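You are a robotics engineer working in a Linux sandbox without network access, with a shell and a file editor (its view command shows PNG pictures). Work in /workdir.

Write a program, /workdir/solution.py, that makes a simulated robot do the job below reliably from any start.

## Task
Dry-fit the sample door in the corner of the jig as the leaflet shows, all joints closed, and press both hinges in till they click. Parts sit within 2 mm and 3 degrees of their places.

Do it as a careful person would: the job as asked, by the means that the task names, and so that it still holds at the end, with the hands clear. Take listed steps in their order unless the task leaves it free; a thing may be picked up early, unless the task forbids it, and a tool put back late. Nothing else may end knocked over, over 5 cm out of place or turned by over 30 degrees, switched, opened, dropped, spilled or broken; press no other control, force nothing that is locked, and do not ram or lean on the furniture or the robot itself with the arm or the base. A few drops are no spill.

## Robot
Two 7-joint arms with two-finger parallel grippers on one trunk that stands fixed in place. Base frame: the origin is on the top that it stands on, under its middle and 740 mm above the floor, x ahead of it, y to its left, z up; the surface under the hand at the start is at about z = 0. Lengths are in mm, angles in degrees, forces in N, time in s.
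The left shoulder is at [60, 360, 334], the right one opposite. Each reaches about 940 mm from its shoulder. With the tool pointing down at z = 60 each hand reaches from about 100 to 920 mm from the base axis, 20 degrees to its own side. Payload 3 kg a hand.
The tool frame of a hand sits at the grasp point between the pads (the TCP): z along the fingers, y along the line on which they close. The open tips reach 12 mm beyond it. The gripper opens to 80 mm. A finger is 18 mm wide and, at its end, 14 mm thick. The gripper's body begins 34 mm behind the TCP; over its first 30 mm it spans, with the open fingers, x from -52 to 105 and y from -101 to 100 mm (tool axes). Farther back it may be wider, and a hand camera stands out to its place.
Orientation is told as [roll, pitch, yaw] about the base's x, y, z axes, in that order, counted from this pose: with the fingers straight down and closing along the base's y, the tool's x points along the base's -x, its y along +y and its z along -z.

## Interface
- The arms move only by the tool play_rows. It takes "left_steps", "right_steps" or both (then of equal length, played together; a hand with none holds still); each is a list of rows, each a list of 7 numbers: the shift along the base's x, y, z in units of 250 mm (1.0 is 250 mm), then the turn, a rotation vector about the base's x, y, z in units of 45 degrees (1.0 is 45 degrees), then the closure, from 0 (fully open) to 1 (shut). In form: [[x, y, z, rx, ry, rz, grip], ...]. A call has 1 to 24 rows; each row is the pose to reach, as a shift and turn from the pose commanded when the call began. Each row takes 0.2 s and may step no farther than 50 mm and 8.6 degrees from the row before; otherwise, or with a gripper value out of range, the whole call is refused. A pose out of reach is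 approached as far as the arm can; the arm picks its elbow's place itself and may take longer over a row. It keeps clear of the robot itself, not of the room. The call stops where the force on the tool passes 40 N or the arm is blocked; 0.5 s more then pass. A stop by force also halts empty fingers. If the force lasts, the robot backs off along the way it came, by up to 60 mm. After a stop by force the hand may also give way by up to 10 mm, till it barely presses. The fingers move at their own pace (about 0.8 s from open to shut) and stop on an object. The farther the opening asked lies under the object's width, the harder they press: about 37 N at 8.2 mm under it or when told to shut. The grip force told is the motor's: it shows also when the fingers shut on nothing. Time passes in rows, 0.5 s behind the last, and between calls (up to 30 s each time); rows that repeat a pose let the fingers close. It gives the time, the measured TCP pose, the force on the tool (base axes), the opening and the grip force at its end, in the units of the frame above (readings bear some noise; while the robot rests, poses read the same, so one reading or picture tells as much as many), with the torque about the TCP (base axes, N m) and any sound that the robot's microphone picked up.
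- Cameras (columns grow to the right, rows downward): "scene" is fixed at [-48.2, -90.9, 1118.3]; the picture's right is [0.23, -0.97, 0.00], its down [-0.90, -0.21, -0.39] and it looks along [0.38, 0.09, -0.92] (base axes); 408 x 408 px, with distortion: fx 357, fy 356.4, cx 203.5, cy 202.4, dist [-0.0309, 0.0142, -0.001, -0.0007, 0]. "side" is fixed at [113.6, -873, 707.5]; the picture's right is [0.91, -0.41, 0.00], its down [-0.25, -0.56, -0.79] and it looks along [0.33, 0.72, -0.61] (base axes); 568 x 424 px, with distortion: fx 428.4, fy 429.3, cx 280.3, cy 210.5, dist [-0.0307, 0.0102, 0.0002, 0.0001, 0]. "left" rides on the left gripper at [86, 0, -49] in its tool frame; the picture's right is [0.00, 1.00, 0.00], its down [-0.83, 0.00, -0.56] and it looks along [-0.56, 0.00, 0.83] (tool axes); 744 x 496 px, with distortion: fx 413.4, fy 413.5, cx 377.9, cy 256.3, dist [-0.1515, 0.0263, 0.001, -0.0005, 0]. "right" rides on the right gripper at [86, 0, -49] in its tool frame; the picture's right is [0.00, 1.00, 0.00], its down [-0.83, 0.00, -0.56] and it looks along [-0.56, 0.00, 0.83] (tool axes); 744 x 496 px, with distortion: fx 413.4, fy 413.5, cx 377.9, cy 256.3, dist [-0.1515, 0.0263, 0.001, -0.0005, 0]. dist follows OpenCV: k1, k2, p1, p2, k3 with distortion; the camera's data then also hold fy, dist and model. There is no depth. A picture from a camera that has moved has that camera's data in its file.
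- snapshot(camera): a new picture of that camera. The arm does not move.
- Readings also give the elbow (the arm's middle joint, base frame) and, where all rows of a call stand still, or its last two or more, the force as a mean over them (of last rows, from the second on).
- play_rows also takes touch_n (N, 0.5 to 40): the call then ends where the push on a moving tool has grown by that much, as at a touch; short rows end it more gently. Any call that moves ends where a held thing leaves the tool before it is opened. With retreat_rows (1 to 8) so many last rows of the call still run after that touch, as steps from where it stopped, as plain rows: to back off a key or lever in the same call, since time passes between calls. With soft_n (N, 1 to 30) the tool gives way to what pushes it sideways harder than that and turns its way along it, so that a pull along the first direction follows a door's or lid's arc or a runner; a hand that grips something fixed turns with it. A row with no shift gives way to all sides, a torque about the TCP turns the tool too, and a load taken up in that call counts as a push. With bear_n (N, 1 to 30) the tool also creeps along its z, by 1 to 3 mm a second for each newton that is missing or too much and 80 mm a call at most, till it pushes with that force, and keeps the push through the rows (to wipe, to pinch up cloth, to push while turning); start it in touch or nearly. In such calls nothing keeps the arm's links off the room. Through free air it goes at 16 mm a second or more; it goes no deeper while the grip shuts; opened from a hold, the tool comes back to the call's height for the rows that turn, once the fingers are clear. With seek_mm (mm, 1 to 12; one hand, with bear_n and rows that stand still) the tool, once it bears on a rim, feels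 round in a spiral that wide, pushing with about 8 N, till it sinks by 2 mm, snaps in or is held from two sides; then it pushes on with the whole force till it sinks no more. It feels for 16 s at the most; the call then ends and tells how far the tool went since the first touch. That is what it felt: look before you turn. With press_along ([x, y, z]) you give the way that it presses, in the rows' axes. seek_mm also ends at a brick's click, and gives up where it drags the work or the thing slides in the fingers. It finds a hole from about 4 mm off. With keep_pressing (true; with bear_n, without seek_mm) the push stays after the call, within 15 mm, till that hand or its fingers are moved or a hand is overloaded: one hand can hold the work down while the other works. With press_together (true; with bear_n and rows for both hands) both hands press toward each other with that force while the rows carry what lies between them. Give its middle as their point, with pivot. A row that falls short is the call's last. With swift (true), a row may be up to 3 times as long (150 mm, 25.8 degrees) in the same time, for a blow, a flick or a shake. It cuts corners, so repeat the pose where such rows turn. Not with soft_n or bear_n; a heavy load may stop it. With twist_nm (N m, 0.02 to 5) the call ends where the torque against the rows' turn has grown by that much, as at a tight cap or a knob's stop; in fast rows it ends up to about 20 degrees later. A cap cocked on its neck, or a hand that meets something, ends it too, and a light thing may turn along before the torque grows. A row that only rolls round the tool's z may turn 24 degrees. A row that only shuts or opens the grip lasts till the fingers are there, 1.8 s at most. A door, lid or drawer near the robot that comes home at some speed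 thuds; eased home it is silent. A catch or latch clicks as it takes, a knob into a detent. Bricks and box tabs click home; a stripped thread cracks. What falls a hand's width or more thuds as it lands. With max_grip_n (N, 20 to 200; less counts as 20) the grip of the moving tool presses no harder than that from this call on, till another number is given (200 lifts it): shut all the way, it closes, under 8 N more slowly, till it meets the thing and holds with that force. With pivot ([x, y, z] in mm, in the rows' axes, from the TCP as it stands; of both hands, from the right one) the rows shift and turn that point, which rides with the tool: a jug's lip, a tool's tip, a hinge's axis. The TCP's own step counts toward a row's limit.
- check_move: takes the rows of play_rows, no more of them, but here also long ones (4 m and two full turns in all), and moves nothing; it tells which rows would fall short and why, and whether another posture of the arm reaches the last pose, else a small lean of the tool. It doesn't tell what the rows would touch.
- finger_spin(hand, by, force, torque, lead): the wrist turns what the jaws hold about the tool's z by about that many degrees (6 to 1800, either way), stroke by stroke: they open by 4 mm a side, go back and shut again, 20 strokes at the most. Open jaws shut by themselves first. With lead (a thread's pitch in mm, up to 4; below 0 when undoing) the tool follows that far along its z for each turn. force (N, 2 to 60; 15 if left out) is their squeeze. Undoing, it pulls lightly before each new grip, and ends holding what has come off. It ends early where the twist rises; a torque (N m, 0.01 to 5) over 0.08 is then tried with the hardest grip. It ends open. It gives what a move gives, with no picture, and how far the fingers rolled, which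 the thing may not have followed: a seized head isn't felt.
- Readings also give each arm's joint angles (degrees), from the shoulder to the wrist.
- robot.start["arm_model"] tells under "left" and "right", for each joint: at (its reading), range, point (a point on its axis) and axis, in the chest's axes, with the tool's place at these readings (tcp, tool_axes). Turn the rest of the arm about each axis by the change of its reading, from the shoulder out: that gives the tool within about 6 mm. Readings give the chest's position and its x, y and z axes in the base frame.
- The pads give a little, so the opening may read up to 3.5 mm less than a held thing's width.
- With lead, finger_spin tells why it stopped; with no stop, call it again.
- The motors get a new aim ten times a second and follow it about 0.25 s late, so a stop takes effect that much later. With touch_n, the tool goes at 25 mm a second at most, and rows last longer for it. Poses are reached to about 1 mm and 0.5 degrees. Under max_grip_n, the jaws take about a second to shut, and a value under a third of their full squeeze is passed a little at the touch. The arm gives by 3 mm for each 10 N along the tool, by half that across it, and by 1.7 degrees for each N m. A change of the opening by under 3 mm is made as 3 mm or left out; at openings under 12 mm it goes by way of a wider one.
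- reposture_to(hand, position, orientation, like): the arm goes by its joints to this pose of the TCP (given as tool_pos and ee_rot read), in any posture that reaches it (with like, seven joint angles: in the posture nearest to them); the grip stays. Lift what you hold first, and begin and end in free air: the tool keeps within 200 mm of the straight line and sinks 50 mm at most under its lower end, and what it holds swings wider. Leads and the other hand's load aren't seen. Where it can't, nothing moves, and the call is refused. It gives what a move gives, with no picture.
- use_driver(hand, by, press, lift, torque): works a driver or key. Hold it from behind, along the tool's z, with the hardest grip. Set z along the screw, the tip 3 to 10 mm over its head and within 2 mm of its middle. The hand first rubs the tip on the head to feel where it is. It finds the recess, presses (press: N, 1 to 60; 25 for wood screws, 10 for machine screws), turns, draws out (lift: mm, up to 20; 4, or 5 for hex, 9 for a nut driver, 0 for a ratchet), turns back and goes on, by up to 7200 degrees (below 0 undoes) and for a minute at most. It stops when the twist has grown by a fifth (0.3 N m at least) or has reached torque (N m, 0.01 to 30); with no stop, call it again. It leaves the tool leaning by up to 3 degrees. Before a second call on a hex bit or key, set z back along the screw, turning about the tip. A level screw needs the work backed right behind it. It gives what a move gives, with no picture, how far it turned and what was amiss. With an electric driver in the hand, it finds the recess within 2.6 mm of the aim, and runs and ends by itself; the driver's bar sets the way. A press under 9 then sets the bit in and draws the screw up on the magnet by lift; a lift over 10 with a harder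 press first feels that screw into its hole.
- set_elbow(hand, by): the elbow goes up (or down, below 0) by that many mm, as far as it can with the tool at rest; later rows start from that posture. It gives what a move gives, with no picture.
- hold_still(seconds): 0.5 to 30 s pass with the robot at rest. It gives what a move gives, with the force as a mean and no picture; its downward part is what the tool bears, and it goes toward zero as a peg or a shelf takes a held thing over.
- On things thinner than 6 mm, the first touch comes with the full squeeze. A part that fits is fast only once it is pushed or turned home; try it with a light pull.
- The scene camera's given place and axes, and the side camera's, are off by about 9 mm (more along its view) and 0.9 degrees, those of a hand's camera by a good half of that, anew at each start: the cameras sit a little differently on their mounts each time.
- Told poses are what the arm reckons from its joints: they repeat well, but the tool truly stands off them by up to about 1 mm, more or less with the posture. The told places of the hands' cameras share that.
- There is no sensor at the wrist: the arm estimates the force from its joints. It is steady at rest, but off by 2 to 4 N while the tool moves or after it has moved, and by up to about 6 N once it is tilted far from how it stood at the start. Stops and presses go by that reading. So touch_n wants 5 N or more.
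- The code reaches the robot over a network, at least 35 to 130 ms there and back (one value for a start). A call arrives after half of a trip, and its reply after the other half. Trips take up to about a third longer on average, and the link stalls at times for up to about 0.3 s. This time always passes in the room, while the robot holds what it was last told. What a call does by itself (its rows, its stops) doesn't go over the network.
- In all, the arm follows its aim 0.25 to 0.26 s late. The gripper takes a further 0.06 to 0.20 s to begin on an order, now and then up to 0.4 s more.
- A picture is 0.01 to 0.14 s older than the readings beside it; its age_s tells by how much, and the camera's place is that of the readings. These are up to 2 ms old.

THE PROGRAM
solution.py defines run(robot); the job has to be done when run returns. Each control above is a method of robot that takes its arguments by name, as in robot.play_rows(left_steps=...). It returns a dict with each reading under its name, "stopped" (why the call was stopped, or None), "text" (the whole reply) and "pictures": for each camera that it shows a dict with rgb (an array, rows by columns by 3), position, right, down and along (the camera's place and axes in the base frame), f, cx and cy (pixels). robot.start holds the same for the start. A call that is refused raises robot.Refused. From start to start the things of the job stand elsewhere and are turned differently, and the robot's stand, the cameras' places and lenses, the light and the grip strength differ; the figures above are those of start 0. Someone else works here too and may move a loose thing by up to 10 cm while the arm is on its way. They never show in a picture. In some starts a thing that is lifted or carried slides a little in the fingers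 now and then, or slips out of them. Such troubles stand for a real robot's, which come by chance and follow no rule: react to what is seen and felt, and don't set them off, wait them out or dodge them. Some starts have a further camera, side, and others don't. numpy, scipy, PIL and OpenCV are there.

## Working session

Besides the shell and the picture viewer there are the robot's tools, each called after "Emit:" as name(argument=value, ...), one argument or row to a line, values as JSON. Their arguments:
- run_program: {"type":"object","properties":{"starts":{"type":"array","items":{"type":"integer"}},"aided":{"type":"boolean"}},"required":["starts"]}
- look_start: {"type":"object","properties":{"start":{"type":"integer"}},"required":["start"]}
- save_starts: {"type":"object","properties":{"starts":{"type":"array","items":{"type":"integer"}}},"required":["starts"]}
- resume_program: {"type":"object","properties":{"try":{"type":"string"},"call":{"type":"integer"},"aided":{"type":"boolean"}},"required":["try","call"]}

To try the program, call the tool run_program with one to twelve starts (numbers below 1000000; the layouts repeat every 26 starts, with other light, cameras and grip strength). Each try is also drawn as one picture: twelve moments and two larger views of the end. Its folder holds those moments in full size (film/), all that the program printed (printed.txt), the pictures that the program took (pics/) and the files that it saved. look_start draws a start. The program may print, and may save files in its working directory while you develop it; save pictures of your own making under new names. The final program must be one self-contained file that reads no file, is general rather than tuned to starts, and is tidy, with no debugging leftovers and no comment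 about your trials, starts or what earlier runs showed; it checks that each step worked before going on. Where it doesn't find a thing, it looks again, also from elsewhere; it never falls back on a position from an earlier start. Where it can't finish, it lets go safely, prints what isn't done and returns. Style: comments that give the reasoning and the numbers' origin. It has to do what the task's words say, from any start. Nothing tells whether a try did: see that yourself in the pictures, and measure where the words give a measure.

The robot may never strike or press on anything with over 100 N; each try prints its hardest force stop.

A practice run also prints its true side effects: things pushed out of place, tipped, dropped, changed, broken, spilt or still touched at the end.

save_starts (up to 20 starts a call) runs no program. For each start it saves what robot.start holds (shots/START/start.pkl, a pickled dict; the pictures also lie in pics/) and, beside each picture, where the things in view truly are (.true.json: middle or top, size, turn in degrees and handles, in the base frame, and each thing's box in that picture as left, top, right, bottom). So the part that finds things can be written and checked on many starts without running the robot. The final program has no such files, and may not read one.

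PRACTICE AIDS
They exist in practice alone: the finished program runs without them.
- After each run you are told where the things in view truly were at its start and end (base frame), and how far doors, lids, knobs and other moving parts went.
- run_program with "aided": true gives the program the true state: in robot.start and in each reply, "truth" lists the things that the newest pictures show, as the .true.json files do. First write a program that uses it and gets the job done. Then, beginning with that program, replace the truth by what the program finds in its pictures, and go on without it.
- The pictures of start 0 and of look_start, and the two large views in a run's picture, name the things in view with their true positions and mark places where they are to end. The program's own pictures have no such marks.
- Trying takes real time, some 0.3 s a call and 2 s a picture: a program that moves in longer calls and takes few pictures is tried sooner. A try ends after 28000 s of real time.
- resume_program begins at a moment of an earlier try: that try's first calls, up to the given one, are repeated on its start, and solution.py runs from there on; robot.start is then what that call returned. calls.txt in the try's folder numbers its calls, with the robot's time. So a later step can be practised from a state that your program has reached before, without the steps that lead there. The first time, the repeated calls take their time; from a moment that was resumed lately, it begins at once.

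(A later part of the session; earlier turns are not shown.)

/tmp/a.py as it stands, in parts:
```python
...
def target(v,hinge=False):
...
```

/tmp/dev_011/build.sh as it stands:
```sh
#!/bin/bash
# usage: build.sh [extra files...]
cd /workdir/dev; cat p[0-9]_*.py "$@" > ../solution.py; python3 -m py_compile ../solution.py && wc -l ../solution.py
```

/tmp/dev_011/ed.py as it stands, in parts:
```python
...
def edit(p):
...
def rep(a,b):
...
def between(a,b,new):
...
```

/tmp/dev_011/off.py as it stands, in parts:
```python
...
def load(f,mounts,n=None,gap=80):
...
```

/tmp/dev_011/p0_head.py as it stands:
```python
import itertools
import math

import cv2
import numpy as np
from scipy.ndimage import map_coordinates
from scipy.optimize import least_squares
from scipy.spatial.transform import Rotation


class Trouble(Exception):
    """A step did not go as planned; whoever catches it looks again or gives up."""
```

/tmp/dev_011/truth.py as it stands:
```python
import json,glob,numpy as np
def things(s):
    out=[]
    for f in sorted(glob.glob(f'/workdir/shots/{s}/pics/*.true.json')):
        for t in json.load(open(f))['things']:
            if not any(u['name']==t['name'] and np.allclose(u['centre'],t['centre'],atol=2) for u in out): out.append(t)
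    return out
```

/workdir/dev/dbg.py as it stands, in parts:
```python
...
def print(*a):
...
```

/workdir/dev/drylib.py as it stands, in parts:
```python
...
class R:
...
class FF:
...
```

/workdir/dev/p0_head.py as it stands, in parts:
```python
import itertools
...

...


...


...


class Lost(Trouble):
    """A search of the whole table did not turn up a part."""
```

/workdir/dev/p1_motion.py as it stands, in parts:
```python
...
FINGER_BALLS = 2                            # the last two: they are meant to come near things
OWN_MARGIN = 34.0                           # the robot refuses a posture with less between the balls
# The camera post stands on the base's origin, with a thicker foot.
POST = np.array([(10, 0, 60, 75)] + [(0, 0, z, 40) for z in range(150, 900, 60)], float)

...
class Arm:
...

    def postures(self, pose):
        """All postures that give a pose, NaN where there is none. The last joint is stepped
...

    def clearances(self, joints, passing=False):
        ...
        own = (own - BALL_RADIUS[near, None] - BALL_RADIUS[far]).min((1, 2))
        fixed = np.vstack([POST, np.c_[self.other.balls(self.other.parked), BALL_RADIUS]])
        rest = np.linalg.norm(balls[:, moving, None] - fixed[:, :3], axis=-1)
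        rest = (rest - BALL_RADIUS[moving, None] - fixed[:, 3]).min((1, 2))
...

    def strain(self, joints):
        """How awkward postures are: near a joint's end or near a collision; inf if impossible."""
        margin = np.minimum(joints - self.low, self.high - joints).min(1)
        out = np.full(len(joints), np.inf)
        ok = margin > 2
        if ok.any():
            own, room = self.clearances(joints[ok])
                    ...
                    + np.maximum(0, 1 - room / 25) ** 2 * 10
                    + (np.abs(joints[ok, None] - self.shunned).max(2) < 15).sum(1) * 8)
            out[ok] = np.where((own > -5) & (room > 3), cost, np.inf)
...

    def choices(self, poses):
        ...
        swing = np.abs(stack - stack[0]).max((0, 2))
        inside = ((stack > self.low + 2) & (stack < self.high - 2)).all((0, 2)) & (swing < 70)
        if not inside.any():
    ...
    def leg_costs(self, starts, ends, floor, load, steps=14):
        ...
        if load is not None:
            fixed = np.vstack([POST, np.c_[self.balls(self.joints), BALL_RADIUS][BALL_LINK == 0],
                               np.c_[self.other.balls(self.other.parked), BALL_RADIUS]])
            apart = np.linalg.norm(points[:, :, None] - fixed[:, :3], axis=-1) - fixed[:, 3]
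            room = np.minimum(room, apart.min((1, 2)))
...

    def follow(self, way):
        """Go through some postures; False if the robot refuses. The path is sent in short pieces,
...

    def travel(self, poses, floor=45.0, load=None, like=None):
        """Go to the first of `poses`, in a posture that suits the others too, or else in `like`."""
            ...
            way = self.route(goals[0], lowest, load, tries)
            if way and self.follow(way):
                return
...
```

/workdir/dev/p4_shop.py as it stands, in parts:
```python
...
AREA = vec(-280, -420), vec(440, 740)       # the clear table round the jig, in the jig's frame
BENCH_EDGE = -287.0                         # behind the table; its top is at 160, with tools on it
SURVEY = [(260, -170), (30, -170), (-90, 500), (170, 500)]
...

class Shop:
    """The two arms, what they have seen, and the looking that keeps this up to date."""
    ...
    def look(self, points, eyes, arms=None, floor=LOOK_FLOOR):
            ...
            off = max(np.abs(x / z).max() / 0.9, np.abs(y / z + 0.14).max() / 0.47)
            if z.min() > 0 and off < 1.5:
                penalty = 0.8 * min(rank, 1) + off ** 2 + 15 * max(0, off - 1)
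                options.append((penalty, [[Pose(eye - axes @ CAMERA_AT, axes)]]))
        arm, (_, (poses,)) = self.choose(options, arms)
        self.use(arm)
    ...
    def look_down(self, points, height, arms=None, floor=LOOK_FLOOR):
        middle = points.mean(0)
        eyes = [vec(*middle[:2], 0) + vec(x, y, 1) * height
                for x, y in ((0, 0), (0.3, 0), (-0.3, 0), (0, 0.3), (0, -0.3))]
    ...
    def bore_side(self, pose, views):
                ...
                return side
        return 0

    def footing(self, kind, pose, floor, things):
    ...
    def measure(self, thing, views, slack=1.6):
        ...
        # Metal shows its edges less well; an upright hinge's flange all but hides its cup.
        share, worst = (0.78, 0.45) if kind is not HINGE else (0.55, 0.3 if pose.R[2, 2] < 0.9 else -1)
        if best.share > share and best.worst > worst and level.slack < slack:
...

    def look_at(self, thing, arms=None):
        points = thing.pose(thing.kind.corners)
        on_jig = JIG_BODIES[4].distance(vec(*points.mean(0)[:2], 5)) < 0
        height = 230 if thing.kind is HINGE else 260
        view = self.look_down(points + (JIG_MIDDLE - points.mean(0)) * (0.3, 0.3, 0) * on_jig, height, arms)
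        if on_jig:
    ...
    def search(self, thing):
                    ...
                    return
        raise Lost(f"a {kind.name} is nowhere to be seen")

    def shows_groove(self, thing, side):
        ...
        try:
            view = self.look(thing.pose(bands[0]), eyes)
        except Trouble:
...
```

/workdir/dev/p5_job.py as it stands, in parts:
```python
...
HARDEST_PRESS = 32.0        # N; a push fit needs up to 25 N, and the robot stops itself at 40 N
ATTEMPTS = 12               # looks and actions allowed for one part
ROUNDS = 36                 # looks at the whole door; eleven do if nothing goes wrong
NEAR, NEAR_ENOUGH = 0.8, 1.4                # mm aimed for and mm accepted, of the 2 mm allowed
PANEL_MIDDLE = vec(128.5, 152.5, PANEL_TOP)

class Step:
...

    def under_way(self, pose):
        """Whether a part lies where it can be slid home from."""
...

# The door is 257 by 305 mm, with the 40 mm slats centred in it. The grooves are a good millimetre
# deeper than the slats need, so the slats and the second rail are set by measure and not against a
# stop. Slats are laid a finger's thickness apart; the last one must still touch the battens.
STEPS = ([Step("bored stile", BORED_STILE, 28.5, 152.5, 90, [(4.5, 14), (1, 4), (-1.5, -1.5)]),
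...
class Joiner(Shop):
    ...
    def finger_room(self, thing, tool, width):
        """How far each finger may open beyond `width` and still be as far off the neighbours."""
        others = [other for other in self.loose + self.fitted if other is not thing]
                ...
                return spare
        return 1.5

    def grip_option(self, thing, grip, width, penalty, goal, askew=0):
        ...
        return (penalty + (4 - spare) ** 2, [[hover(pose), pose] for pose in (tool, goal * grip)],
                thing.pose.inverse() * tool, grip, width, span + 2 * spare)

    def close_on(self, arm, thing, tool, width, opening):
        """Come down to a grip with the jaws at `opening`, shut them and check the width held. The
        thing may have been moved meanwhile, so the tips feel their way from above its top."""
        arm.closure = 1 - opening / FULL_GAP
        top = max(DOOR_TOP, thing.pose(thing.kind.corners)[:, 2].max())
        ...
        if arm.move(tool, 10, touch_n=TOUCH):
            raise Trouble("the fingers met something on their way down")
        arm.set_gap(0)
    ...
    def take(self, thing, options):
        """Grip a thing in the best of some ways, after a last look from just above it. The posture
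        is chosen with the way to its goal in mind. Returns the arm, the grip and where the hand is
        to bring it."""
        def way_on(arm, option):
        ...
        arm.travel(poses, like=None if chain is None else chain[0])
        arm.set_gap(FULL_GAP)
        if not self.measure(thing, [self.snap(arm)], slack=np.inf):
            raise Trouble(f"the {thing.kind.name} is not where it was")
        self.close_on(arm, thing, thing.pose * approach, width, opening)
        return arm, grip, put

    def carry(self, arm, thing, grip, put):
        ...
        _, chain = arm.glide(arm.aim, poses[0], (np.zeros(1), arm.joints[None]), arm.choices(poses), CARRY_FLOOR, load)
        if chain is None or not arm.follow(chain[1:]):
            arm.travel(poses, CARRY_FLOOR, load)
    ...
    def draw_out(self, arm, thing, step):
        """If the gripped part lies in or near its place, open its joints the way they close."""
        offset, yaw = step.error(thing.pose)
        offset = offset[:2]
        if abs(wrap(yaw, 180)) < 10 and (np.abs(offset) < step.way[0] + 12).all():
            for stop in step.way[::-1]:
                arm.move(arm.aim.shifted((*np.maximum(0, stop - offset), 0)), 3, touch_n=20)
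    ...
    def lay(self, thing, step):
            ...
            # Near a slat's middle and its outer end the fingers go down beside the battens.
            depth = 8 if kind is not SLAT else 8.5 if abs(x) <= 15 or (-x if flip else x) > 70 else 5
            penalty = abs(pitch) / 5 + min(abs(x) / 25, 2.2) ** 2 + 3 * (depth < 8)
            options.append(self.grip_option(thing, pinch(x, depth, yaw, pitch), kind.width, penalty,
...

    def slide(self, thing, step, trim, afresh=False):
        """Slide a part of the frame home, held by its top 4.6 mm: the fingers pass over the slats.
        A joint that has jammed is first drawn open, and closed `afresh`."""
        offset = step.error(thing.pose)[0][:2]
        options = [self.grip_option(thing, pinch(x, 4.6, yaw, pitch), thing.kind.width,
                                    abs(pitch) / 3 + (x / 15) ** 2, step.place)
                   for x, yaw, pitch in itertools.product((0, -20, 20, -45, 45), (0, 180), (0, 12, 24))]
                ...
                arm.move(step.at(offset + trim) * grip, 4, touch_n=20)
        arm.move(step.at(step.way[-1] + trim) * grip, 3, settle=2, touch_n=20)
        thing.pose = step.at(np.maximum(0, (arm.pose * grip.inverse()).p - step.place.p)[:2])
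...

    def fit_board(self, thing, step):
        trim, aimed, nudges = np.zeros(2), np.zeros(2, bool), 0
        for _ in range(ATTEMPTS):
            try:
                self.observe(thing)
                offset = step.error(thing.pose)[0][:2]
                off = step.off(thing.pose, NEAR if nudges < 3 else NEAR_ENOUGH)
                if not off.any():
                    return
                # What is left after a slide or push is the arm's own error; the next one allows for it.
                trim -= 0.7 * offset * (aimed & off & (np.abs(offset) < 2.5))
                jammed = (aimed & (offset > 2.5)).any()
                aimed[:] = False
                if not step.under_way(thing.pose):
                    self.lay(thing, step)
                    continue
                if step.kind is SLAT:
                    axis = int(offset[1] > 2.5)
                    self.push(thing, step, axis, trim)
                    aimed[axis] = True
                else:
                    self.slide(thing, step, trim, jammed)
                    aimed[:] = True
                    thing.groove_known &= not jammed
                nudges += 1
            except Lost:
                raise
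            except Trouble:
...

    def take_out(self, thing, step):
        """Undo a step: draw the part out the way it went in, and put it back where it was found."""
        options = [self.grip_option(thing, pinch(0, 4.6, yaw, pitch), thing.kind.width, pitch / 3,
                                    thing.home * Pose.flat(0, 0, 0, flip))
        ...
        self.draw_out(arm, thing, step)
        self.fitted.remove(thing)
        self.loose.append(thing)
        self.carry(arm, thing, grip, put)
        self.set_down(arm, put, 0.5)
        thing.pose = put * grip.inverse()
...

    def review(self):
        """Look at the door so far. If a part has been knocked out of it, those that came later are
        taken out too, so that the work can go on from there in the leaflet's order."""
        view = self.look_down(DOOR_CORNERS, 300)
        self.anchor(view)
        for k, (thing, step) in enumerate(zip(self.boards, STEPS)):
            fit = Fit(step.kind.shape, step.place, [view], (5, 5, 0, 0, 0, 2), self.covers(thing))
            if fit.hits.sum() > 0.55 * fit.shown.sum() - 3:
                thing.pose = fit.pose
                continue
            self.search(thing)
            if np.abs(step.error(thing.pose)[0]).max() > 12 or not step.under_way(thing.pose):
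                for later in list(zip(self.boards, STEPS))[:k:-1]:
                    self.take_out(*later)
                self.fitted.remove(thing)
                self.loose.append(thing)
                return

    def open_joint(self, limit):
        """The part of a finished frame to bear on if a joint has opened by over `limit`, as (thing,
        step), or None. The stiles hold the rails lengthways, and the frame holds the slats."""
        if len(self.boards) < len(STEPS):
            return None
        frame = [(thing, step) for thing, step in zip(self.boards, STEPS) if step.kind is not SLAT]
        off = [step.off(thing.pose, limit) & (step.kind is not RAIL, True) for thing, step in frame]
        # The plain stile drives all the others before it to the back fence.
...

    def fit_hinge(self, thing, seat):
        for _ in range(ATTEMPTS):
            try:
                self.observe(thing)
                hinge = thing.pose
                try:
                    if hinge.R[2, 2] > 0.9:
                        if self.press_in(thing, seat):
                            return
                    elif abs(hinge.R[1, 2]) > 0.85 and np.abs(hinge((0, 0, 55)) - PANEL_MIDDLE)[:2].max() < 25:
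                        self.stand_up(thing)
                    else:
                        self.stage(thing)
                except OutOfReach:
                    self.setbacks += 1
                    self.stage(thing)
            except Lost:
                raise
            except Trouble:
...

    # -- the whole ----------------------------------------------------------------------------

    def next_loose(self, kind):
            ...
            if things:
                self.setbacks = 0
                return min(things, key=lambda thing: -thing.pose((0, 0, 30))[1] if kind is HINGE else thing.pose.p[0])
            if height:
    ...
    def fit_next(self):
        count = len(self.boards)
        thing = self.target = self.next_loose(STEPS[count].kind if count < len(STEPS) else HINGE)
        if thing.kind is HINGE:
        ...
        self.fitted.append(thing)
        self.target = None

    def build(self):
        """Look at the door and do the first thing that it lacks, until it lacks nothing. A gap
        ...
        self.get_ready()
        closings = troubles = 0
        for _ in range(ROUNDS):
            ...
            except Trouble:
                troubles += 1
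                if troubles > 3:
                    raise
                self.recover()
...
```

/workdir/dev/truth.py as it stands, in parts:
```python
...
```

```bash
cd /workdir; mkdir -p dev/old20; cp dev/p*.py dev/old20/; cat dev/ed.py; grep -h REFUSED runs/020_*/log.txt | cut -c1-330 | head -40; cat dev/dry.py; cat dev/drylib.py
```

```text
path=None
def edit(p):
    global s,path
    if path: open(path,'w').write(s)
    path=p and '/workdir/dev/'+p
    if p: s=open(path).read()
def rep(a,b):
    global s
    assert s.count(a)==1,(a,s.count(a));s=s.replace(a,b)
def between(a,b,new):
    global s
    i=s.index(a);j=s.index(b,i) if b else len(s);s=s[:i]+new+s[j:]
  REFUSED [-33, 35, 79, 146, 128, -31, -17] own 82 room 138
  REFUSED [30, 7, 22, 145, -89, -8, -60] own 108 room 176
  REFUSED [26, 8, 19, 147, -85, -8, -63] own 103 room 161
  REFUSED [29, 11, -5, 152, -91, -15, -62] own 83 room 121
  REFUSED [30, 8, 11, 149, -87, -10, -59] own 96 room 149
  REFUSED [11, 4, 11, 158, -92, -6, -52] own 59 room 125
  REFUSED [77, -4, -78, 149, -101, 3, -27] own 53 room 102
  REFUSED [51, 24, -21, 126, -68, -10, 46] own 132 room 54
  REFUSED [52, 23, -16, 132, -67, -1, 40] own 119 room 86
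  REFUSED [55, 22, -6, 131, -48, 8, 50] own 98 room 109
  REFUSED [37, 34, 38, 122, -108, 22, -77] own 23 room 107
  REFUSED [37, 34, 38, 122, -108, 22, -77] own 23 room 107
  REFUSED [83, 29, -12, 118, -107, 1, -61] own 11 room 107
  REFUSED [18, 48, 59, 124, -113, 37, -85] own 23 room 107
  REFUSED [18, 48, 59, 124, -113, 37, -85] own 23 room 107
  REFUSED [8, 65, 71, 126, -119, 52, -93] own 24 room 107
  REFUSED [8, 65, 71, 126, -119, 52, -93] own 24 room 107
  REFUSED [82, 29, -11, 118, -108, 1, -61] own 13 room 107
  REFUSED [2, 82, 78, 128, -126, 65, -101] own 24 room 107
  REFUSED [50, 30, 24, 121, -107, 15, -73] own 23 room 107
  REFUSED [50, 30, 24, 121, -107, 15, -73] own 23 room 107
  REFUSED [2, 82, 78, 128, -126, 65, -101] own 23 room 107
  REFUSED [71, -7, -76, 150, -104, 6, -79] own 53 room 103
exec(open('/workdir/dev/drylib.py').read())
ATTEMPTS=7
r=R();j=Joiner(r);r.arms={a.name:a for a in j.arms};t=time.time()
try: j.build();j.stand_back();e='OK'
except Trouble as x: e='FAIL %s'%x
print(S,jig.p[:2],e,'t%.0f cpu%.0f'%(r.t,time.time()-t),' '.join(log))
exec(open('/workdir/dev/off2.py').read());exec(open('/workdir/dev/truth.py').read())
S=int(sys.argv[1]);V=len(sys.argv)>2
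st=pickle.load(open(f'/workdir/shots/{S}/start.pkl','rb'))
T0=things(S);leaf=[t for t in T0 if t['name']=='leaflet'][0]
(sc,jig),=Plan([View(st['pictures']['scene'])],(-50,-1000),(900,1000),4.).search(JIG,Pose.flat(0,0,0,0),180+np.arange(-30,31,3),1)
if sc<.25: jig=Pose.flat(leaf['centre'][0]-142,leaf['centre'][1]+159,0,180)
jig=Pose.flat(round(jig.p[0]/50)*50,round((leaf['centre'][1]+157-10)/50)*50+10,0,180)
class R:
    class Refused(Exception): pass
    def __init__(s): s.start=st;s.o={k:v for k,v in st.items() if k!='pictures'};s.o.update(stopped=None,text='');s.t=0;s.width=0
    def put(s,a,pose,q):
        r,p,y=Rotation.from_matrix(pose.R@TOOL_DOWN).as_euler('xyz',degrees=True)
        s.o=dict(s.o);s.o.update({a.name+'_tool_pos':pose.p,a.name+'_ee_rot':[r,p,y],a.name+'_joint angles':q,'text':''});return s.o
    def reposture_to(s,hand,position,orientation,like):
        a=s.arms[hand];s.t+=1.7;return s.put(a,a.tool_at(np.array(like)),like)
    def play_rows(s,**k):
        n=[x for x in k if x.endswith('_steps')][0];a=s.arms[n[:-6]];rows=k[n];s.t+=.7+.2*len(rows)
        r=np.array(rows[-1]);base=a.frame*a.aim;goal=Pose(base.p+r[:3]*250,Rotation.from_rotvec(r[3:6]*45,degrees=True).as_matrix()@base.R)
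        q=a.postures(a.frame.inverse()*goal);q=q[((q>a.low)&(q<a.high)).all(1)]
        if not len(q): print('   !! no posture for row',a.name,goal.p,sys._getframe(3).f_code.co_name);q=a.joints[None]
        q=q[np.abs(q-a.joints).max(1).argmin()]
        if np.abs(q-a.joints).max()>60 and abs(q[1])>5: print('   !! jump',a.name,goal.p,[sys._getframe(k).f_code.co_name for k in (3,4,5)],a.joints.round(),q.round())
        o=s.put(a,goal,q);o[a.name+'_finger_gap']=max(80*(1-r[6]),s.width)
        if sys._getframe(3).f_code.co_name=='press_in': a.clicked=True
        return o
class FF:
    share=worst=1;worth=1.25;slack=.3;hits=shown=np.ones(30)
    def __init__(s,shape,pose,*a,**k): s.pose=pose
class VV:
    def __init__(s,a): s.arm=a;s.told=a.pose
    def warmth(s,p): return np.zeros(len(p))
Fit=FF;Shop.snap=lambda self,a:VV(a);Shop.find_jig=lambda self:jig;Shop.jig_in=lambda *a:Pose.flat(0,0,0,0)
def fl(self):
    self.look(corners((-50,-110,0),(-170,420,240))[[0,2,5,7]],[vec(x,155,380) for x in (130,60,200)])
    c=Pose.flat(*leaf['centre'][:2],0,leaf['yaw']);self.mark_room(jig,jig.inverse()*c*Pose.flat(0,-96.5,0,0),213)
Shop.find_leaflet=fl
def sv(self,height=380):
    n=0
    for x,y in SURVEY:
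        try: self.look_down(patch(vec(x,y,0),120,220),height);n+=1
        except Trouble: print('   !! no survey view',x,y)
    K={'bored stile':BORED_STILE,'plain stile':PLAIN_STILE,'door rail':RAIL,'beaded slat':SLAT,'cup hinge':HINGE};self.loose=[]
    for t in T0:
        k=K.get(t['name'])
        if k is HINGE:
            rest=HINGE.rests[0 if t['tilt']>100 else 1 if t['tilt']<20 else 2];p=Pose.flat(0,0,0,t['yaw'])*rest;p=p.shifted((t['centre']-p((0,.8,30)))*(1,1,0))
        elif k: p=Pose.flat(*t['centre'][:2],t['foot_top_z'][1],t['yaw'])
        if k: self.loose.append(Thing(k,jig.inverse()*p))
Shop.survey=sv
Shop.shows_groove=lambda self,t,side:side==-1
co=Joiner.close_on
def co2(self,arm,thing,tool,width,opening): self.robot.width=width-.5;co(self,arm,thing,tool,width,opening)
Joiner.close_on=co2
lg=Joiner.let_go
def lg2(self,*a): lg(self,*a);self.robot.width=0
Joiner.let_go=lg2
ch=Shop.choose;log=[]
def ch2(self,options,arms=None,further=None):
    who=sys._getframe(1).f_code.co_name
    if who=='take': who=sys._getframe(2).f_code.co_name
    try: arm,o=ch(self,options,arms,further)
    except Trouble: log.append(who+':NONE');raise
    c=o[0]+sum(arm.cost(p) for p in o[1])
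    if who not in('look','calibrate') or c>9: log.append('%s:%s%.0f'%(who[:3],arm.name[0],c))
    return arm,o
Shop.choose=ch2
_g=Arm.glide
def g2(self,*a):
    r=_g(self,*a)
    if sys._getframe(1).f_code.co_name=='carry': log.append('g%.0f'%r[0])
    return r
Arm.glide=g2
_ca=Joiner.carry
def ca2(self,arm,thing,grip,put):
    qs=[];rp=Arm.reposture
    def rp2(s,q): qs.append(s.joints+(q-s.joints)*np.linspace(0,1,8)[:,None]);rp(s,q)
    Arm.reposture=rp2
    try: _ca(self,arm,thing,grip,put)
    finally: Arm.reposture=rp
    ps=[arm.frame.inverse()*arm.tool_at(q)*grip.inverse() for q in np.vstack(qs)]
    h=max(p.p[2] for p in ps);tilt=max(math.degrees(math.acos(min(1,p.R[2,2]))) for p in ps) if thing.kind is not HINGE else 0
    out=max(np.abs(p.p[:2]-np.clip(p.p[:2],*WELL_INSIDE)).sum() for p in ps)
    if h>150 or tilt>20 or out>50: log[-1]+='(h%.0f t%.0f o%.0f)'%(h,tilt,out)
Joiner.carry=ca2
_T=Trouble.__init__
def _tr(self,*a):
    _T(self,*a)
    if 'no arm' not in a[0]: log.append('<%s>'%a[0])
Trouble.__init__=_tr
```

```bash
cd /workdir; cat > /tmp/e.py <<'EOF'
exec(open('/workdir/dev/ed.py').read())
edit('p1_motion.py')
rep('''OWN_MARGIN = 34.0                           # the robot refuses a posture with less between the balls
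''','''OWN_MARGIN = 34.0                           # the robot refuses a posture with less between the balls
JOINT_MARGIN = 4.0                          # and one that comes nearer to a joint's end
''')
rep('''    def postures(self, pose):''','''    def obstacles(self):
        """Balls (x, y, z, radius) round the post and the other arm, from which the robot wants more room."""
        return np.vstack([POST, np.c_[self.other.balls(self.other.parked), BALL_RADIUS + 25]])

    def agility(self, joints):
        """The tool's speed (m or rad) in its slowest direction, for a radian of the joints. The robot
        finds no way to a posture with less than about 0.1."""
        axes, origins = self.frames(joints)
        spins = np.stack([axes[:, j + 1, :, 1 if j % 2 else 2] for j in range(7)], 1)
        shifts = np.cross(spins, origins[:, 7:] - origins[:, 1:]) / 1000
        return np.linalg.svd(np.dstack([shifts, spins]), compute_uv=False)[:, -1]

    def postures(self, pose):''')
rep('''        fixed = np.vstack([POST, np.c_[self.other.balls(self.other.parked), BALL_RADIUS]])
''','''        fixed = self.obstacles()
''')
rep('''            fixed = np.vstack([POST, np.c_[self.balls(self.joints), BALL_RADIUS][BALL_LINK == 0],
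                               np.c_[self.other.balls(self.other.parked), BALL_RADIUS]])
''','''            fixed = np.vstack([self.obstacles(), np.c_[self.balls(self.joints), BALL_RADIUS][BALL_LINK == 0]])
''')
rep('''        """How awkward postures are: near a joint's end or near a collision; inf if impossible."""''',
'''        """How awkward postures are: near a joint's end, a collision or a dead point; inf if impossible."""''')
rep("ok = margin > 2\n","ok = margin > JOINT_MARGIN\n")
rep('''                    + (np.abs(joints[ok, None]''','''                    + np.maximum(0, 1 - self.agility(joints[ok]) / 0.15) ** 2 * 15
                    + (np.abs(joints[ok, None]''')
rep("((stack > self.low + 2) & (stack < self.high - 2)).all((0, 2))","((stack > self.low) & (stack < self.high)).all((0, 2))")
between('    def follow(self, way):','    def travel(','''    def follow(self, way, floor, load):
        """Go through some postures; False if the robot refuses. The path is sent in short pieces,
        so that the robot has no room to choose a way of its own. One that it refuses is left out
        if the way to the next is free."""
        stops, refused = [self.joints], False
        for stop in way:
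            stops += list(np.linspace(stops[-1], stop, 2 + int(np.abs(stop - stops[-1]).max() / 50))[1:])
        for stop in stops[1:]:
            if refused and np.isinf(self.leg_costs(self.joints[None], stop[None], floor, load, 40)[0]):
                break
            try:
                self.reposture(stop)
                refused = False
            except self.robot.Refused:
                self.shunned, refused = np.vstack([self.shunned, stop]), True
        return not refused

''')
rep("if way and self.follow(way):","if way and self.follow(way, lowest, load):")
edit('p4_shop.py')
rep("BENCH_EDGE = -287.0 ","BENCH_EDGE = -272.0 ")
edit('p5_job.py')
rep("not arm.follow(chain[1:])","not arm.follow(chain[1:], CARRY_FLOOR - 4, load)")
edit(None)
EOF
python3 /tmp/e.py; dev/build.sh; cat > /tmp/t.py <<'EOF'
exec(open('/workdir/dev/drylib.py').read().split('class FF')[0].replace("int(sys.argv[1])","0"))
r=R();j=Joiner(r);a=j.arms[0]
Q=np.array([[-33, 35, 79, 146, 128, -31, -17],[30, 7, 22, 145, -89, -8, -60],[26, 8, 19, 147, -85, -8, -63],[29, 11, -5, 152, -91, -15, -62],[11, 4, 11, 158, -92, -6, -52],[77, -4, -78, 149, -101, 3, -27],[51, 24, -21, 126, -68, -10, 46],[52, 23, -16, 132, -67, -1, 40],[55, 22, -6, 131, -48, 8, 50],[37, 34, 38, 122, -108, 22, -77],[71, -7, -76, 150, -104, 6, -79],[19.7, 2.4, 6.4, 124.0, -0.3, 53.7, 26.3],[0,30,0,100,0,60,0],[0,0,0,160,0,20,0]],float)
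print(a.agility(Q).round(3))
# numerical check
q=Q[-3];p0=a.tool_at(q);J=[]
for k in range(7):
    d=q.copy();d[k]+=.01;p=a.tool_at(d);J.append(np.r_[(p.p-p0.p)/1000,Rotation.from_matrix(p.R@p0.R.T).as_rotvec()]/np.radians(.01))
print(np.linalg.svd(np.array(J))[1])
EOF
python3 /tmp/t.py; head -c 600 dev/off2.py
```

```text
1850 ../solution.py
[0.12 0.01 0.01 0.01 0.01 0.02 0.04 0.06 0.11 0.14 0.03 0.2  0.17 0.19]
[1.93 1.88 0.86 0.38 0.32 0.21]
exec(open('/workdir/dev/off.py').read())
KINDS={k.name:k for k in (BORED_STILE,PLAIN_STILE,RAIL,SLAT,HINGE)}
class A: pass
def rundir(run):
    a,_,b=str(run).partition('_');return glob.glob(f'/workdir/runs/{int(a):03d}_'+(f'start{b}' if b else '*'))[0]
def lv(run,n):
    d=pickle.load(open(rundir(run)+'/v%03d.pkl'%n,'rb'));a=A();a.frame=Pose(*d['frame']);a.mount=d['mount'];a.pose=Pose(*d['pose']);a.gap=d['gap'];a.name=d['name']
    v=View(d['pic'],a);v.things=[(KINDS[k],Pose(p,R),f) for k,p,R,f in d['things']];v.n=n;v.raw=d['pic']['rgb'];return v
def lab(im,t): return cv2.putText(im,str(t),(5
```

```bash
cd /workdir; cat > /tmp/e.py <<'EOF'
exec(open('/workdir/dev/ed.py').read())
edit('p0_head.py')
rep('''class Lost(Trouble):
    """A search of the whole table did not turn up a part."""


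''','')
edit('p4_shop.py')
rep("raise Lost(","raise Trouble(")
rep('''            if z.min() > 0 and off < 1.5:
                penalty = 0.8 * min(rank, 1) + off ** 2 + 15 * max(0, off - 1)
                options.append((penalty, [[Pose(eye - axes @ CAMERA_AT, axes)]]))
''','''            tool = Pose(eye - axes @ CAMERA_AT, axes)
            if z.min() > 0 and off < 1.5 and tool(FINGER_TIPS)[:, 2].min() > min(floor, LOOK_FLOOR):
                options.append((0.8 * min(rank, 1) + off ** 2 + 15 * max(0, off - 1), [[tool]]))
''')
rep("view = self.look(thing.pose(bands[0]), eyes)","view = self.look(thing.pose(bands[0]), eyes, floor=DOOR_TOP + 10)")
rep("(0.55, 0.3 if pose.R[2, 2] < 0.9 else -1)","(0.47, 0.25 if pose.R[2, 2] < 0.9 else -1)")
rep("height = 230 if thing.kind is HINGE else 260","height = 195 if thing.kind is HINGE else 260")
rep("def look_at(self, thing, arms=None):","def look_at(self, thing):")
rep("* on_jig, height, arms)","* on_jig, height)")
edit('p5_job.py')
between('ATTEMPTS = 12 ','NEAR, NEAR_ENOUGH','''ATTEMPTS = 8                # looks at one part before the whole door is looked at again
PATIENCE = 12               # setbacks on one part before the job is given up
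ROUNDS = 70                 # looks at the whole door; eleven do if nothing goes wrong
''')
between('    def under_way(self, pose):','\n\n# The door is 257','''    def in_line(self, pose):
        """Whether a part lies so that it may be caught in a joint. Along its length it may have been
        shoved by a hand's width."""
        offset, yaw = self.error(pose)
        furthest = self.way[0] + 12 + 95 * np.abs(self.place.R[:2, 0])
        return (offset[:2] > -12).all() and (offset[:2] < furthest).all() and abs(wrap(yaw, 180)) < 10

    def under_way(self, pose):
        """Whether a part lies where it can be slid home from."""
        offset, yaw = self.error(pose)
        return self.in_line(pose) and (offset[:2] > -3).all() and abs(offset[2]) < 2.5 and abs(yaw) < 8
''')
rep('''still be as far off the neighbours."""''','''still be as far off the neighbours;
        0 if it would come down on one."""''')
rep("        return 1.5\n","        return 0\n")
rep("thing.pose.inverse() * tool, grip, width, span + 2 * spare)","thing.pose.inverse() * tool, grip, width, span + 2 * max(spare, 1.5))")
between('    def close_on(','        arm.closure = 1 - opening','''    def close_on(self, arm, thing, grip, width, opening):
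        """Take a last look from just above a thing, come down to a grip with the jaws at `opening`,
        shut them and check the width held. The tips feel their way from above its top."""
        arm.set_gap(FULL_GAP)
        if not self.measure(thing, [self.snap(arm)], slack=np.inf):
            raise Trouble(f"the {thing.kind.name} is not where it was")
        tool = thing.pose * grip
''')
rep('''        """Grip a thing in the best of some ways, after a last look from just above it. The posture
        is chosen with the way to its goal in mind. Returns the arm, the grip and where the hand is
        to bring it."""''','''        """Grip a thing in the best of some ways. The posture is chosen with the way to its goal in
        mind. Returns the arm, the grip and where the hand is to bring it."""''')
rep('''        arm.set_gap(FULL_GAP)
        if not self.measure(thing, [self.snap(arm)], slack=np.inf):
            raise Trouble(f"the {thing.kind.name} is not where it was")
        self.close_on(arm, thing, thing.pose * approach, width, opening)
''','''        self.close_on(arm, thing, approach, width, opening)
''')
rep('''        offset, yaw = step.error(thing.pose)
        offset = offset[:2]
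        if abs(wrap(yaw, 180)) < 10 and (np.abs(offset) < step.way[0] + 12).all():
''','''        offset = step.error(thing.pose)[0][:2]
        if step.in_line(thing.pose):
''')
rep('''            depth = 8 if kind is not SLAT else 8.5 if abs(x) <= 15 or (-x if flip else x) > 70 else 5
''','''            depth = 8.5 if abs(x) <= 15 or (-x if flip else x) > 70 else 5
            if kind is not SLAT:
                depth = SHALLOW if step.in_line(thing.pose) else 8
''')
rep("PANEL_MIDDLE = vec","SHALLOW = 4.6               # fingers that hold the frame no deeper than this pass over the slats\nPANEL_MIDDLE = vec")
between('    def slide(','        arm.move(step.at(step.way[-1] + trim)','''    def slide(self, thing, step, trim):
        """Slide a part of the frame home. If it is out by more than a little, a joint may have jammed,
        so it is drawn open first."""
        options = [self.grip_option(thing, pinch(x, SHALLOW, yaw, pitch), thing.kind.width,
                                    abs(pitch) / 3 + (x / 15) ** 2, step.place)
                   for x, yaw, pitch in itertools.product((0, -20, 20, -45, 45), (0, 180), (0, 12, 24))]
        arm, (_, (poses, _), _, grip, width, opening) = self.choose(options)
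        self.use(arm)
        arm.travel(poses)
        self.close_on(arm, thing, grip, width, opening)
        offset = step.error(thing.pose)[0][:2]
        for stop in step.way[-2:0:-1] if offset.max() > 2.5 else ():
            if (offset < stop - 1).any():
                offset = np.maximum(offset, stop)
                arm.move(step.at(offset) * grip, 3, touch_n=20)
        for stop in step.way[1:-1]:
            if (offset > stop + 1).any():
                offset = np.minimum(offset, stop)
                arm.move(step.at(offset + trim) * grip, 4, touch_n=20)
''')
between('    def fit_board(','    def take_out(','''    def fit_board(self, thing, step):
        trim, aimed, nudges = np.zeros(2), np.zeros(2, bool), 0
        for _ in range(ATTEMPTS):
            self.observe(thing)
            offset = step.error(thing.pose)[0][:2]
            off = step.off(thing.pose, NEAR if nudges < 3 else NEAR_ENOUGH)
            if not off.any():
                return
            # What is left after a slide or push is the arm's own error; the next one allows for it.
            trim -= 0.7 * offset * (aimed & off & (np.abs(offset) < 2.5))
            jammed = (aimed & (offset > 2.5)).any()
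            aimed[:] = False
            if not step.under_way(thing.pose):
                self.lay(thing, step)
                continue
            if step.kind is SLAT:
                axis = int(offset[1] > 2.5)
                self.push(thing, step, axis, trim)
                aimed[axis] = True
            else:
                self.slide(thing, step, trim)
                aimed[:] = True
                thing.groove_known &= not jammed
            nudges += 1
        raise Trouble(f"the {step.name} could not be fitted")

''')
rep("pinch(0, 4.6, yaw, pitch)","pinch(0, SHALLOW, yaw, pitch)")
rep('''        self.fitted.remove(thing)
        self.loose.append(thing)
        self.carry(arm, thing, grip, put)
''','''        self.loosen(thing)
        self.carry(arm, thing, grip, put)
''')
rep('''    def take_out(''','''    def loosen(self, thing):
        if thing in self.fitted:
            self.fitted.remove(thing)
            self.loose.append(thing)

    def take_out(''')
between('    def review(','    def open_joint(','''    def review(self):
        """Look at the door so far. If a part has been knocked out of it, those that came later are
        taken out too, so that the work can go on from there in the leaflet's order."""
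        begun, boards = [], self.boards
        if self.target:
            self.observe(self.target)
            begun = [(self.target.pose, self.target.kind.body)]
            if self.target.kind is not HINGE and on_jig(self.target.pose.p):
                boards.append(self.target)
        view = self.look_down(DOOR_CORNERS, 300)
        self.anchor(view, self.target)
        for k, (thing, step) in enumerate(zip(self.boards, STEPS)):
            fit = Fit(step.kind.shape, step.place, [view], (5, 5, 0, 0, 0, 2), self.covers(thing) + begun)
            if fit.hits.sum() > 0.55 * fit.shown.sum() - 3:
                thing.pose = fit.pose
                continue
            self.search(thing)
            if np.abs(step.error(thing.pose)[0]).max() > 12 or not step.under_way(thing.pose):
                for later in list(zip(boards, STEPS))[:k:-1]:
                    self.take_out(*later)
                self.loosen(thing)
                self.target = thing
                return

''')
between('    def fit_hinge(','    # -- the whole','''    def fit_hinge(self, thing, seat):
        for _ in range(ATTEMPTS):
            self.observe(thing)
            hinge = thing.pose
            try:
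                if hinge.R[2, 2] > 0.9:
                    if self.press_in(thing, seat):
                        return
                elif abs(hinge.R[1, 2]) > 0.85 and np.abs(hinge((0, 0, 55)) - PANEL_MIDDLE)[:2].max() < 25:
                    self.stand_up(thing)
                else:
                    self.stage(thing)
            except OutOfReach:
                self.setbacks += 1
                self.stage(thing)
        raise Trouble("a hinge could not be pressed in")

''')
rep("                self.setbacks = 0\n","")
rep("thing = self.target = self.next_loose(","thing = self.target = self.target or self.next_loose(")
rep("        self.target = None\n\n    def build","        self.target, self.setbacks = None, 0\n\n    def build")
rep("closings = troubles = 0","closings = 0")
rep('''                troubles += 1
                if troubles > 3:
''','''                if self.setbacks >= PATIENCE:
''')
edit('p4_shop.py')
rep('''        on_jig = JIG_BODIES[4].distance(vec(*points.mean(0)[:2], 5)) < 0
''','''        middle = points.mean(0)
''')
rep("(JIG_MIDDLE - points.mean(0)) * (0.3, 0.3, 0) * on_jig, height)\n        if on_jig:","(JIG_MIDDLE - middle) * (0.3, 0.3, 0) * on_jig(middle), height)\n        if on_jig(middle):")
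rep('''class Shop:''','''def on_jig(point):
    return JIG_BODIES[4].distance(vec(*point[:2], 5)) < 0


class Shop:''')
edit(None)
EOF
python3 /tmp/e.py; dev/build.sh; grep -n "Lost\|4\.6" dev/p5_job.py dev/p4_shop.py; sed -i 's/def co2(self,arm,thing,tool,width,opening): self.robot.width=width-.5;co(self,arm,thing,tool,width,opening)/def co2(self,arm,thing,tool,width,opening): self.robot.width=width-.5;co(self,arm,thing,tool,width,opening)/' dev/drylib.py; python3 dev/dry.py 3
```

```text
1850 ../solution.py
dev/p5_job.py:261:        """Slide a part of the frame home, held by its top 4.6 mm: the fingers pass over the slats.
dev/p5_job.py:264:        options = [self.grip_option(thing, pinch(x, 4.6, yaw, pitch), thing.kind.width,
dev/p5_job.py:335:            except Lost:
dev/p5_job.py:343:        options = [self.grip_option(thing, pinch(0, 4.6, yaw, pitch), thing.kind.width, pitch / 3,
dev/p5_job.py:491:            except Lost:
dev/p4_shop.py:344:        raise Lost(f"a {kind.name} is nowhere to be seen")
3 [500. 310.] OK t820 cpu43 calibrate:NONE lay:l15 g1 sli:l3 lay:l7 g1 sli:r1 lay:r5 g1 pus:r1 lay:l1 g1 pus:r0 lay:l7 g2 pus:r0 lay:l7 g3 pus:r0 lay:l9 g6 sli:l1 lay:l14 ginf(h342 t60 o109) sli:r1 sta:r1 g1 sta:l2 g5 pre:l6 g2 sta:r5 ginf(h218 t0 o76) sta:l2 g5 pre:l3 g3Traceback (most recent call last):
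  File "/tmp/e.py", line 3, in <module>
    rep('''class Lost(Trouble):
    ~~~^^^^^^^^^^^^^^^^^^^^^^^^
        """A search of the whole table did not turn up a part."""
        ^^^^^^^^^^^^^^^^^^^^^^^^^^^^^^^^^^^^^^^^^^^^^^^^^^^^^^^^^
    
    
    
    
    ''','')
    ^^^^^^^
  File "<string>", line 9, in rep
AssertionError: ('class Lost(Trouble):\n    """A search of the whole table did not turn up a part."""\n\n\n', 0)
```

```bash
cd /workdir; python3 - <<'EOF'
s=open('/tmp/e.py').read()
s=s.replace("""rep('''class Lost(Trouble):
    \"\"\"A search of the whole table did not turn up a part.\"\"\"


''','')""","""rep('''

class Lost(Trouble):
    \"\"\"A search of the whole table did not turn up a part.\"\"\"
''','')""")
open('/tmp/e.py','w').write(s)
EOF
python3 /tmp/e.py; dev/build.sh; grep -n "Lost\|4\.6" dev/p5_job.py dev/p4_shop.py;  python3 dev/dry.py 3
```

```text
1859 ../solution.py
dev/p5_job.py:14:SHALLOW = 4.6               # fingers that hold the frame no deeper than this pass over the slats
3 [500. 310.] OK t821 cpu46 calibrate:NONE lay:l24 g1 sli:l3 lay:l7 g1 sli:r1 lay:r5 g1 pus:r1 lay:l1 g1 pus:r0 lay:l7 g2 pus:r0 lay:l7 g3 pus:r0 lay:l9 g6 sli:l1 lay:l14 ginf(h342 t60 o109) sli:r1 sta:r1 g1 sta:l2 g5 pre:l7 g2 sta:r5 ginf(h218 t0 o76) sta:l2 g5 pre:l4 g3
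```

```bash
cd /workdir; cat > /tmp/t.py <<'EOF'
exec(open('/workdir/dev/drylib.py').read())
r=R();j=Joiner(r);r.arms={a.name:a for a in j.arms}
j.get_ready();j.survey()
for t in j.loose: print(t.kind.name,t.pose.p.round(1),round(t.pose.yaw,1),j.arms[0].frame(t.pose.p).round())
t=[t for t in j.loose if t.kind is BORED_STILE][0]
for x in (-60,-45,-30,-15,0,15,30,45,60):
    print(x,[j.finger_room(t,t.pose*pinch(x,8,0,p),57) for p in (0,12,-10,24,34)])
EOF
python3 /tmp/t.py 3
```

```text
bored stile [144. -40.  19.] 179.0 [356. 350.  19.]
rail [ 214. -234.   19.] -176.0 [286. 544.  19.]
rail [   2. -230.   19.] 178.0 [498. 540.  19.]
plain stile [ 133. -137.   19.] 177.0 [367. 447.  19.]
slat [302. 514.  18.] 74.0 [ 198. -204.   18.]
slat [235. 535.  18.] 73.0 [ 265. -225.   18.]
slat [167. 553.  18.] 74.0 [ 333. -243.   18.]
slat [101. 574.  18.] 73.0 [ 399. -264.   18.]
hinge [-34.  545.2  17.5] 136.0 [ 534. -235.   18.]
hinge [-215.   453.    17.5] 76.0 [ 715. -143.   18.]
-60 [0, 0, 0, 0, 0]
-45 [0, 0, 0, 0, 0]
-30 [0, 0, 0, 0, 0]
-15 [0, 0, 0, 0, 0]
0 [0, 0, 0, 0, 0]
15 [0, 0, 0, 0, 0]
30 [0, 0, 0, 0, 0]
45 [0, 0, 0, 0, 0]
60 [0, 0, 0, 0, 0]
```

```bash
cd /workdir; grep -h "found\|calibrate" runs/020_start81/log.txt | head -14; ls runs/020_start81 | head -20; python3 - <<'EOF'
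import json,glob
for f in glob.glob('/workdir/shots/3/pics/*scene*.true.json'):
    d=json.load(open(f))
    d=d if isinstance(d,list) else d.get('things',d)
    for t in d: print({k:v for k,v in t.items() if k in('name','centre','yaw','size','middle')})
EOF
```

```text
  fit calibrate [1, 2, 3, 4, 5, 6, 7] [ 7.4 -6.   0. ] y0.8 t0.0 moved [-0.1  0.2  0. ] s0.94 w0.87 k0.14 [-1.16, 0.58, -10.85, -0.24, 0.49, -0.78]
  fit calibrate [8, 9, 10, 11, 12, 13, 14] [ 5.2 -4.3  0. ] y0.1 t0.0 moved [ 0. -0.  0.] s0.99 w0.97 k0.13 [-1.68, 2.12, -3.89, 0.48, 0.06, 0.16]
 found bored stile [140.  -90.6  19. ] y178.3 t0.0
 found plain stile [ 129.3 -187.8   19. ] y176.6 t0.0
 found rail [  -2.  -279.8   19. ] y177.6 t0.0
 found rail [ 210.  -286.8   19. ] y3.3 t0.0
 found slat [169.  502.3  18. ] y74.4 t0.0
 found slat [303.4 463.4  18. ] y74.4 t0.0
 found slat [236.7 484.8  18. ] y73.2 t0.0
 found slat [102.3 523.7  18. ] y73.2 t0.0
 found hinge [-33.8 493.3  17.5] y135.7 t107.5
 found hinge [-214.9  402.2   17.5] y75.6 t107.5
calls.txt
film
film.png
log.txt
pics
printed.txt
solution.py
v001.pkl
v002.pkl
v003.pkl
v004.pkl
v005.pkl
v006.pkl
v007.pkl
v008.pkl
v009.pkl
v010.pkl
v011.pkl
v012.pkl
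v013.pkl
{'name': 'bored stile', 'centre': [356.0, 350.0, 10.0], 'size': [305.0, 57.0, 19.0], 'yaw': -1.0}
{'name': 'door rail', 'centre': [286.0, 544.0, 10.0], 'size': [161.0, 57.0, 19.0], 'yaw': 4.0}
{'name': 'door rail', 'centre': [498.0, 540.0, 10.0], 'size': [161.0, 57.0, 19.0], 'yaw': -2.0}
{'name': 'plain stile', 'centre': [367.0, 447.0, 10.0], 'size': [305.0, 57.0, 19.0], 'yaw': -3.0}
{'name': 'beaded slat', 'centre': [198.0, -204.0, 15.0], 'size': [209.0, 40.0, 6.0], 'yaw': -106.0}
{'name': 'beaded slat', 'centre': [265.0, -225.0, 15.0], 'size': [209.0, 40.0, 6.0], 'yaw': -107.0}
{'name': 'beaded slat', 'centre': [333.0, -243.0, 15.0], 'size': [209.0, 40.0, 6.0], 'yaw': -106.0}
{'name': 'beaded slat', 'centre': [399.0, -264.0, 15.0], 'size': [209.0, 40.0, 6.0], 'yaw': -107.0}
{'name': 'cup hinge', 'centre': [514.0, -256.0, 9.0], 'size': [64.0, 36.0, 83.0], 'yaw': -44.0}
{'name': 'cup hinge', 'centre': [687.0, -136.0, 9.0], 'size': [64.0, 36.0, 83.0], 'yaw': -104.0}
{'name': 'leaflet', 'centre': [642.0, 150.0, 133.0], 'size': [420.0, 193.0, 265.0], 'yaw': -90.0}
{'name': 'moisture meter power button', 'centre': [895.0, 30.0, 191.0]}
{'name': 'palm sander switch', 'centre': [898.0, -318.0, 223.0]}
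{'name': 'moisture meter', 'centre': [926.0, 30.0, 174.0], 'size': [132.0, 52.0, 28.0], 'yaw': 0.0}
{'name': 'battery pack', 'centre': [930.0, -280.0, 297.0], 'size': [108.0, 70.0, 50.0], 'yaw': -130.0}
{'name': 'slat rest', 'centre': [299.0, -233.0, 6.0], 'size': [148.0, 264.0, 12.0], 'yaw': -106.0}
```

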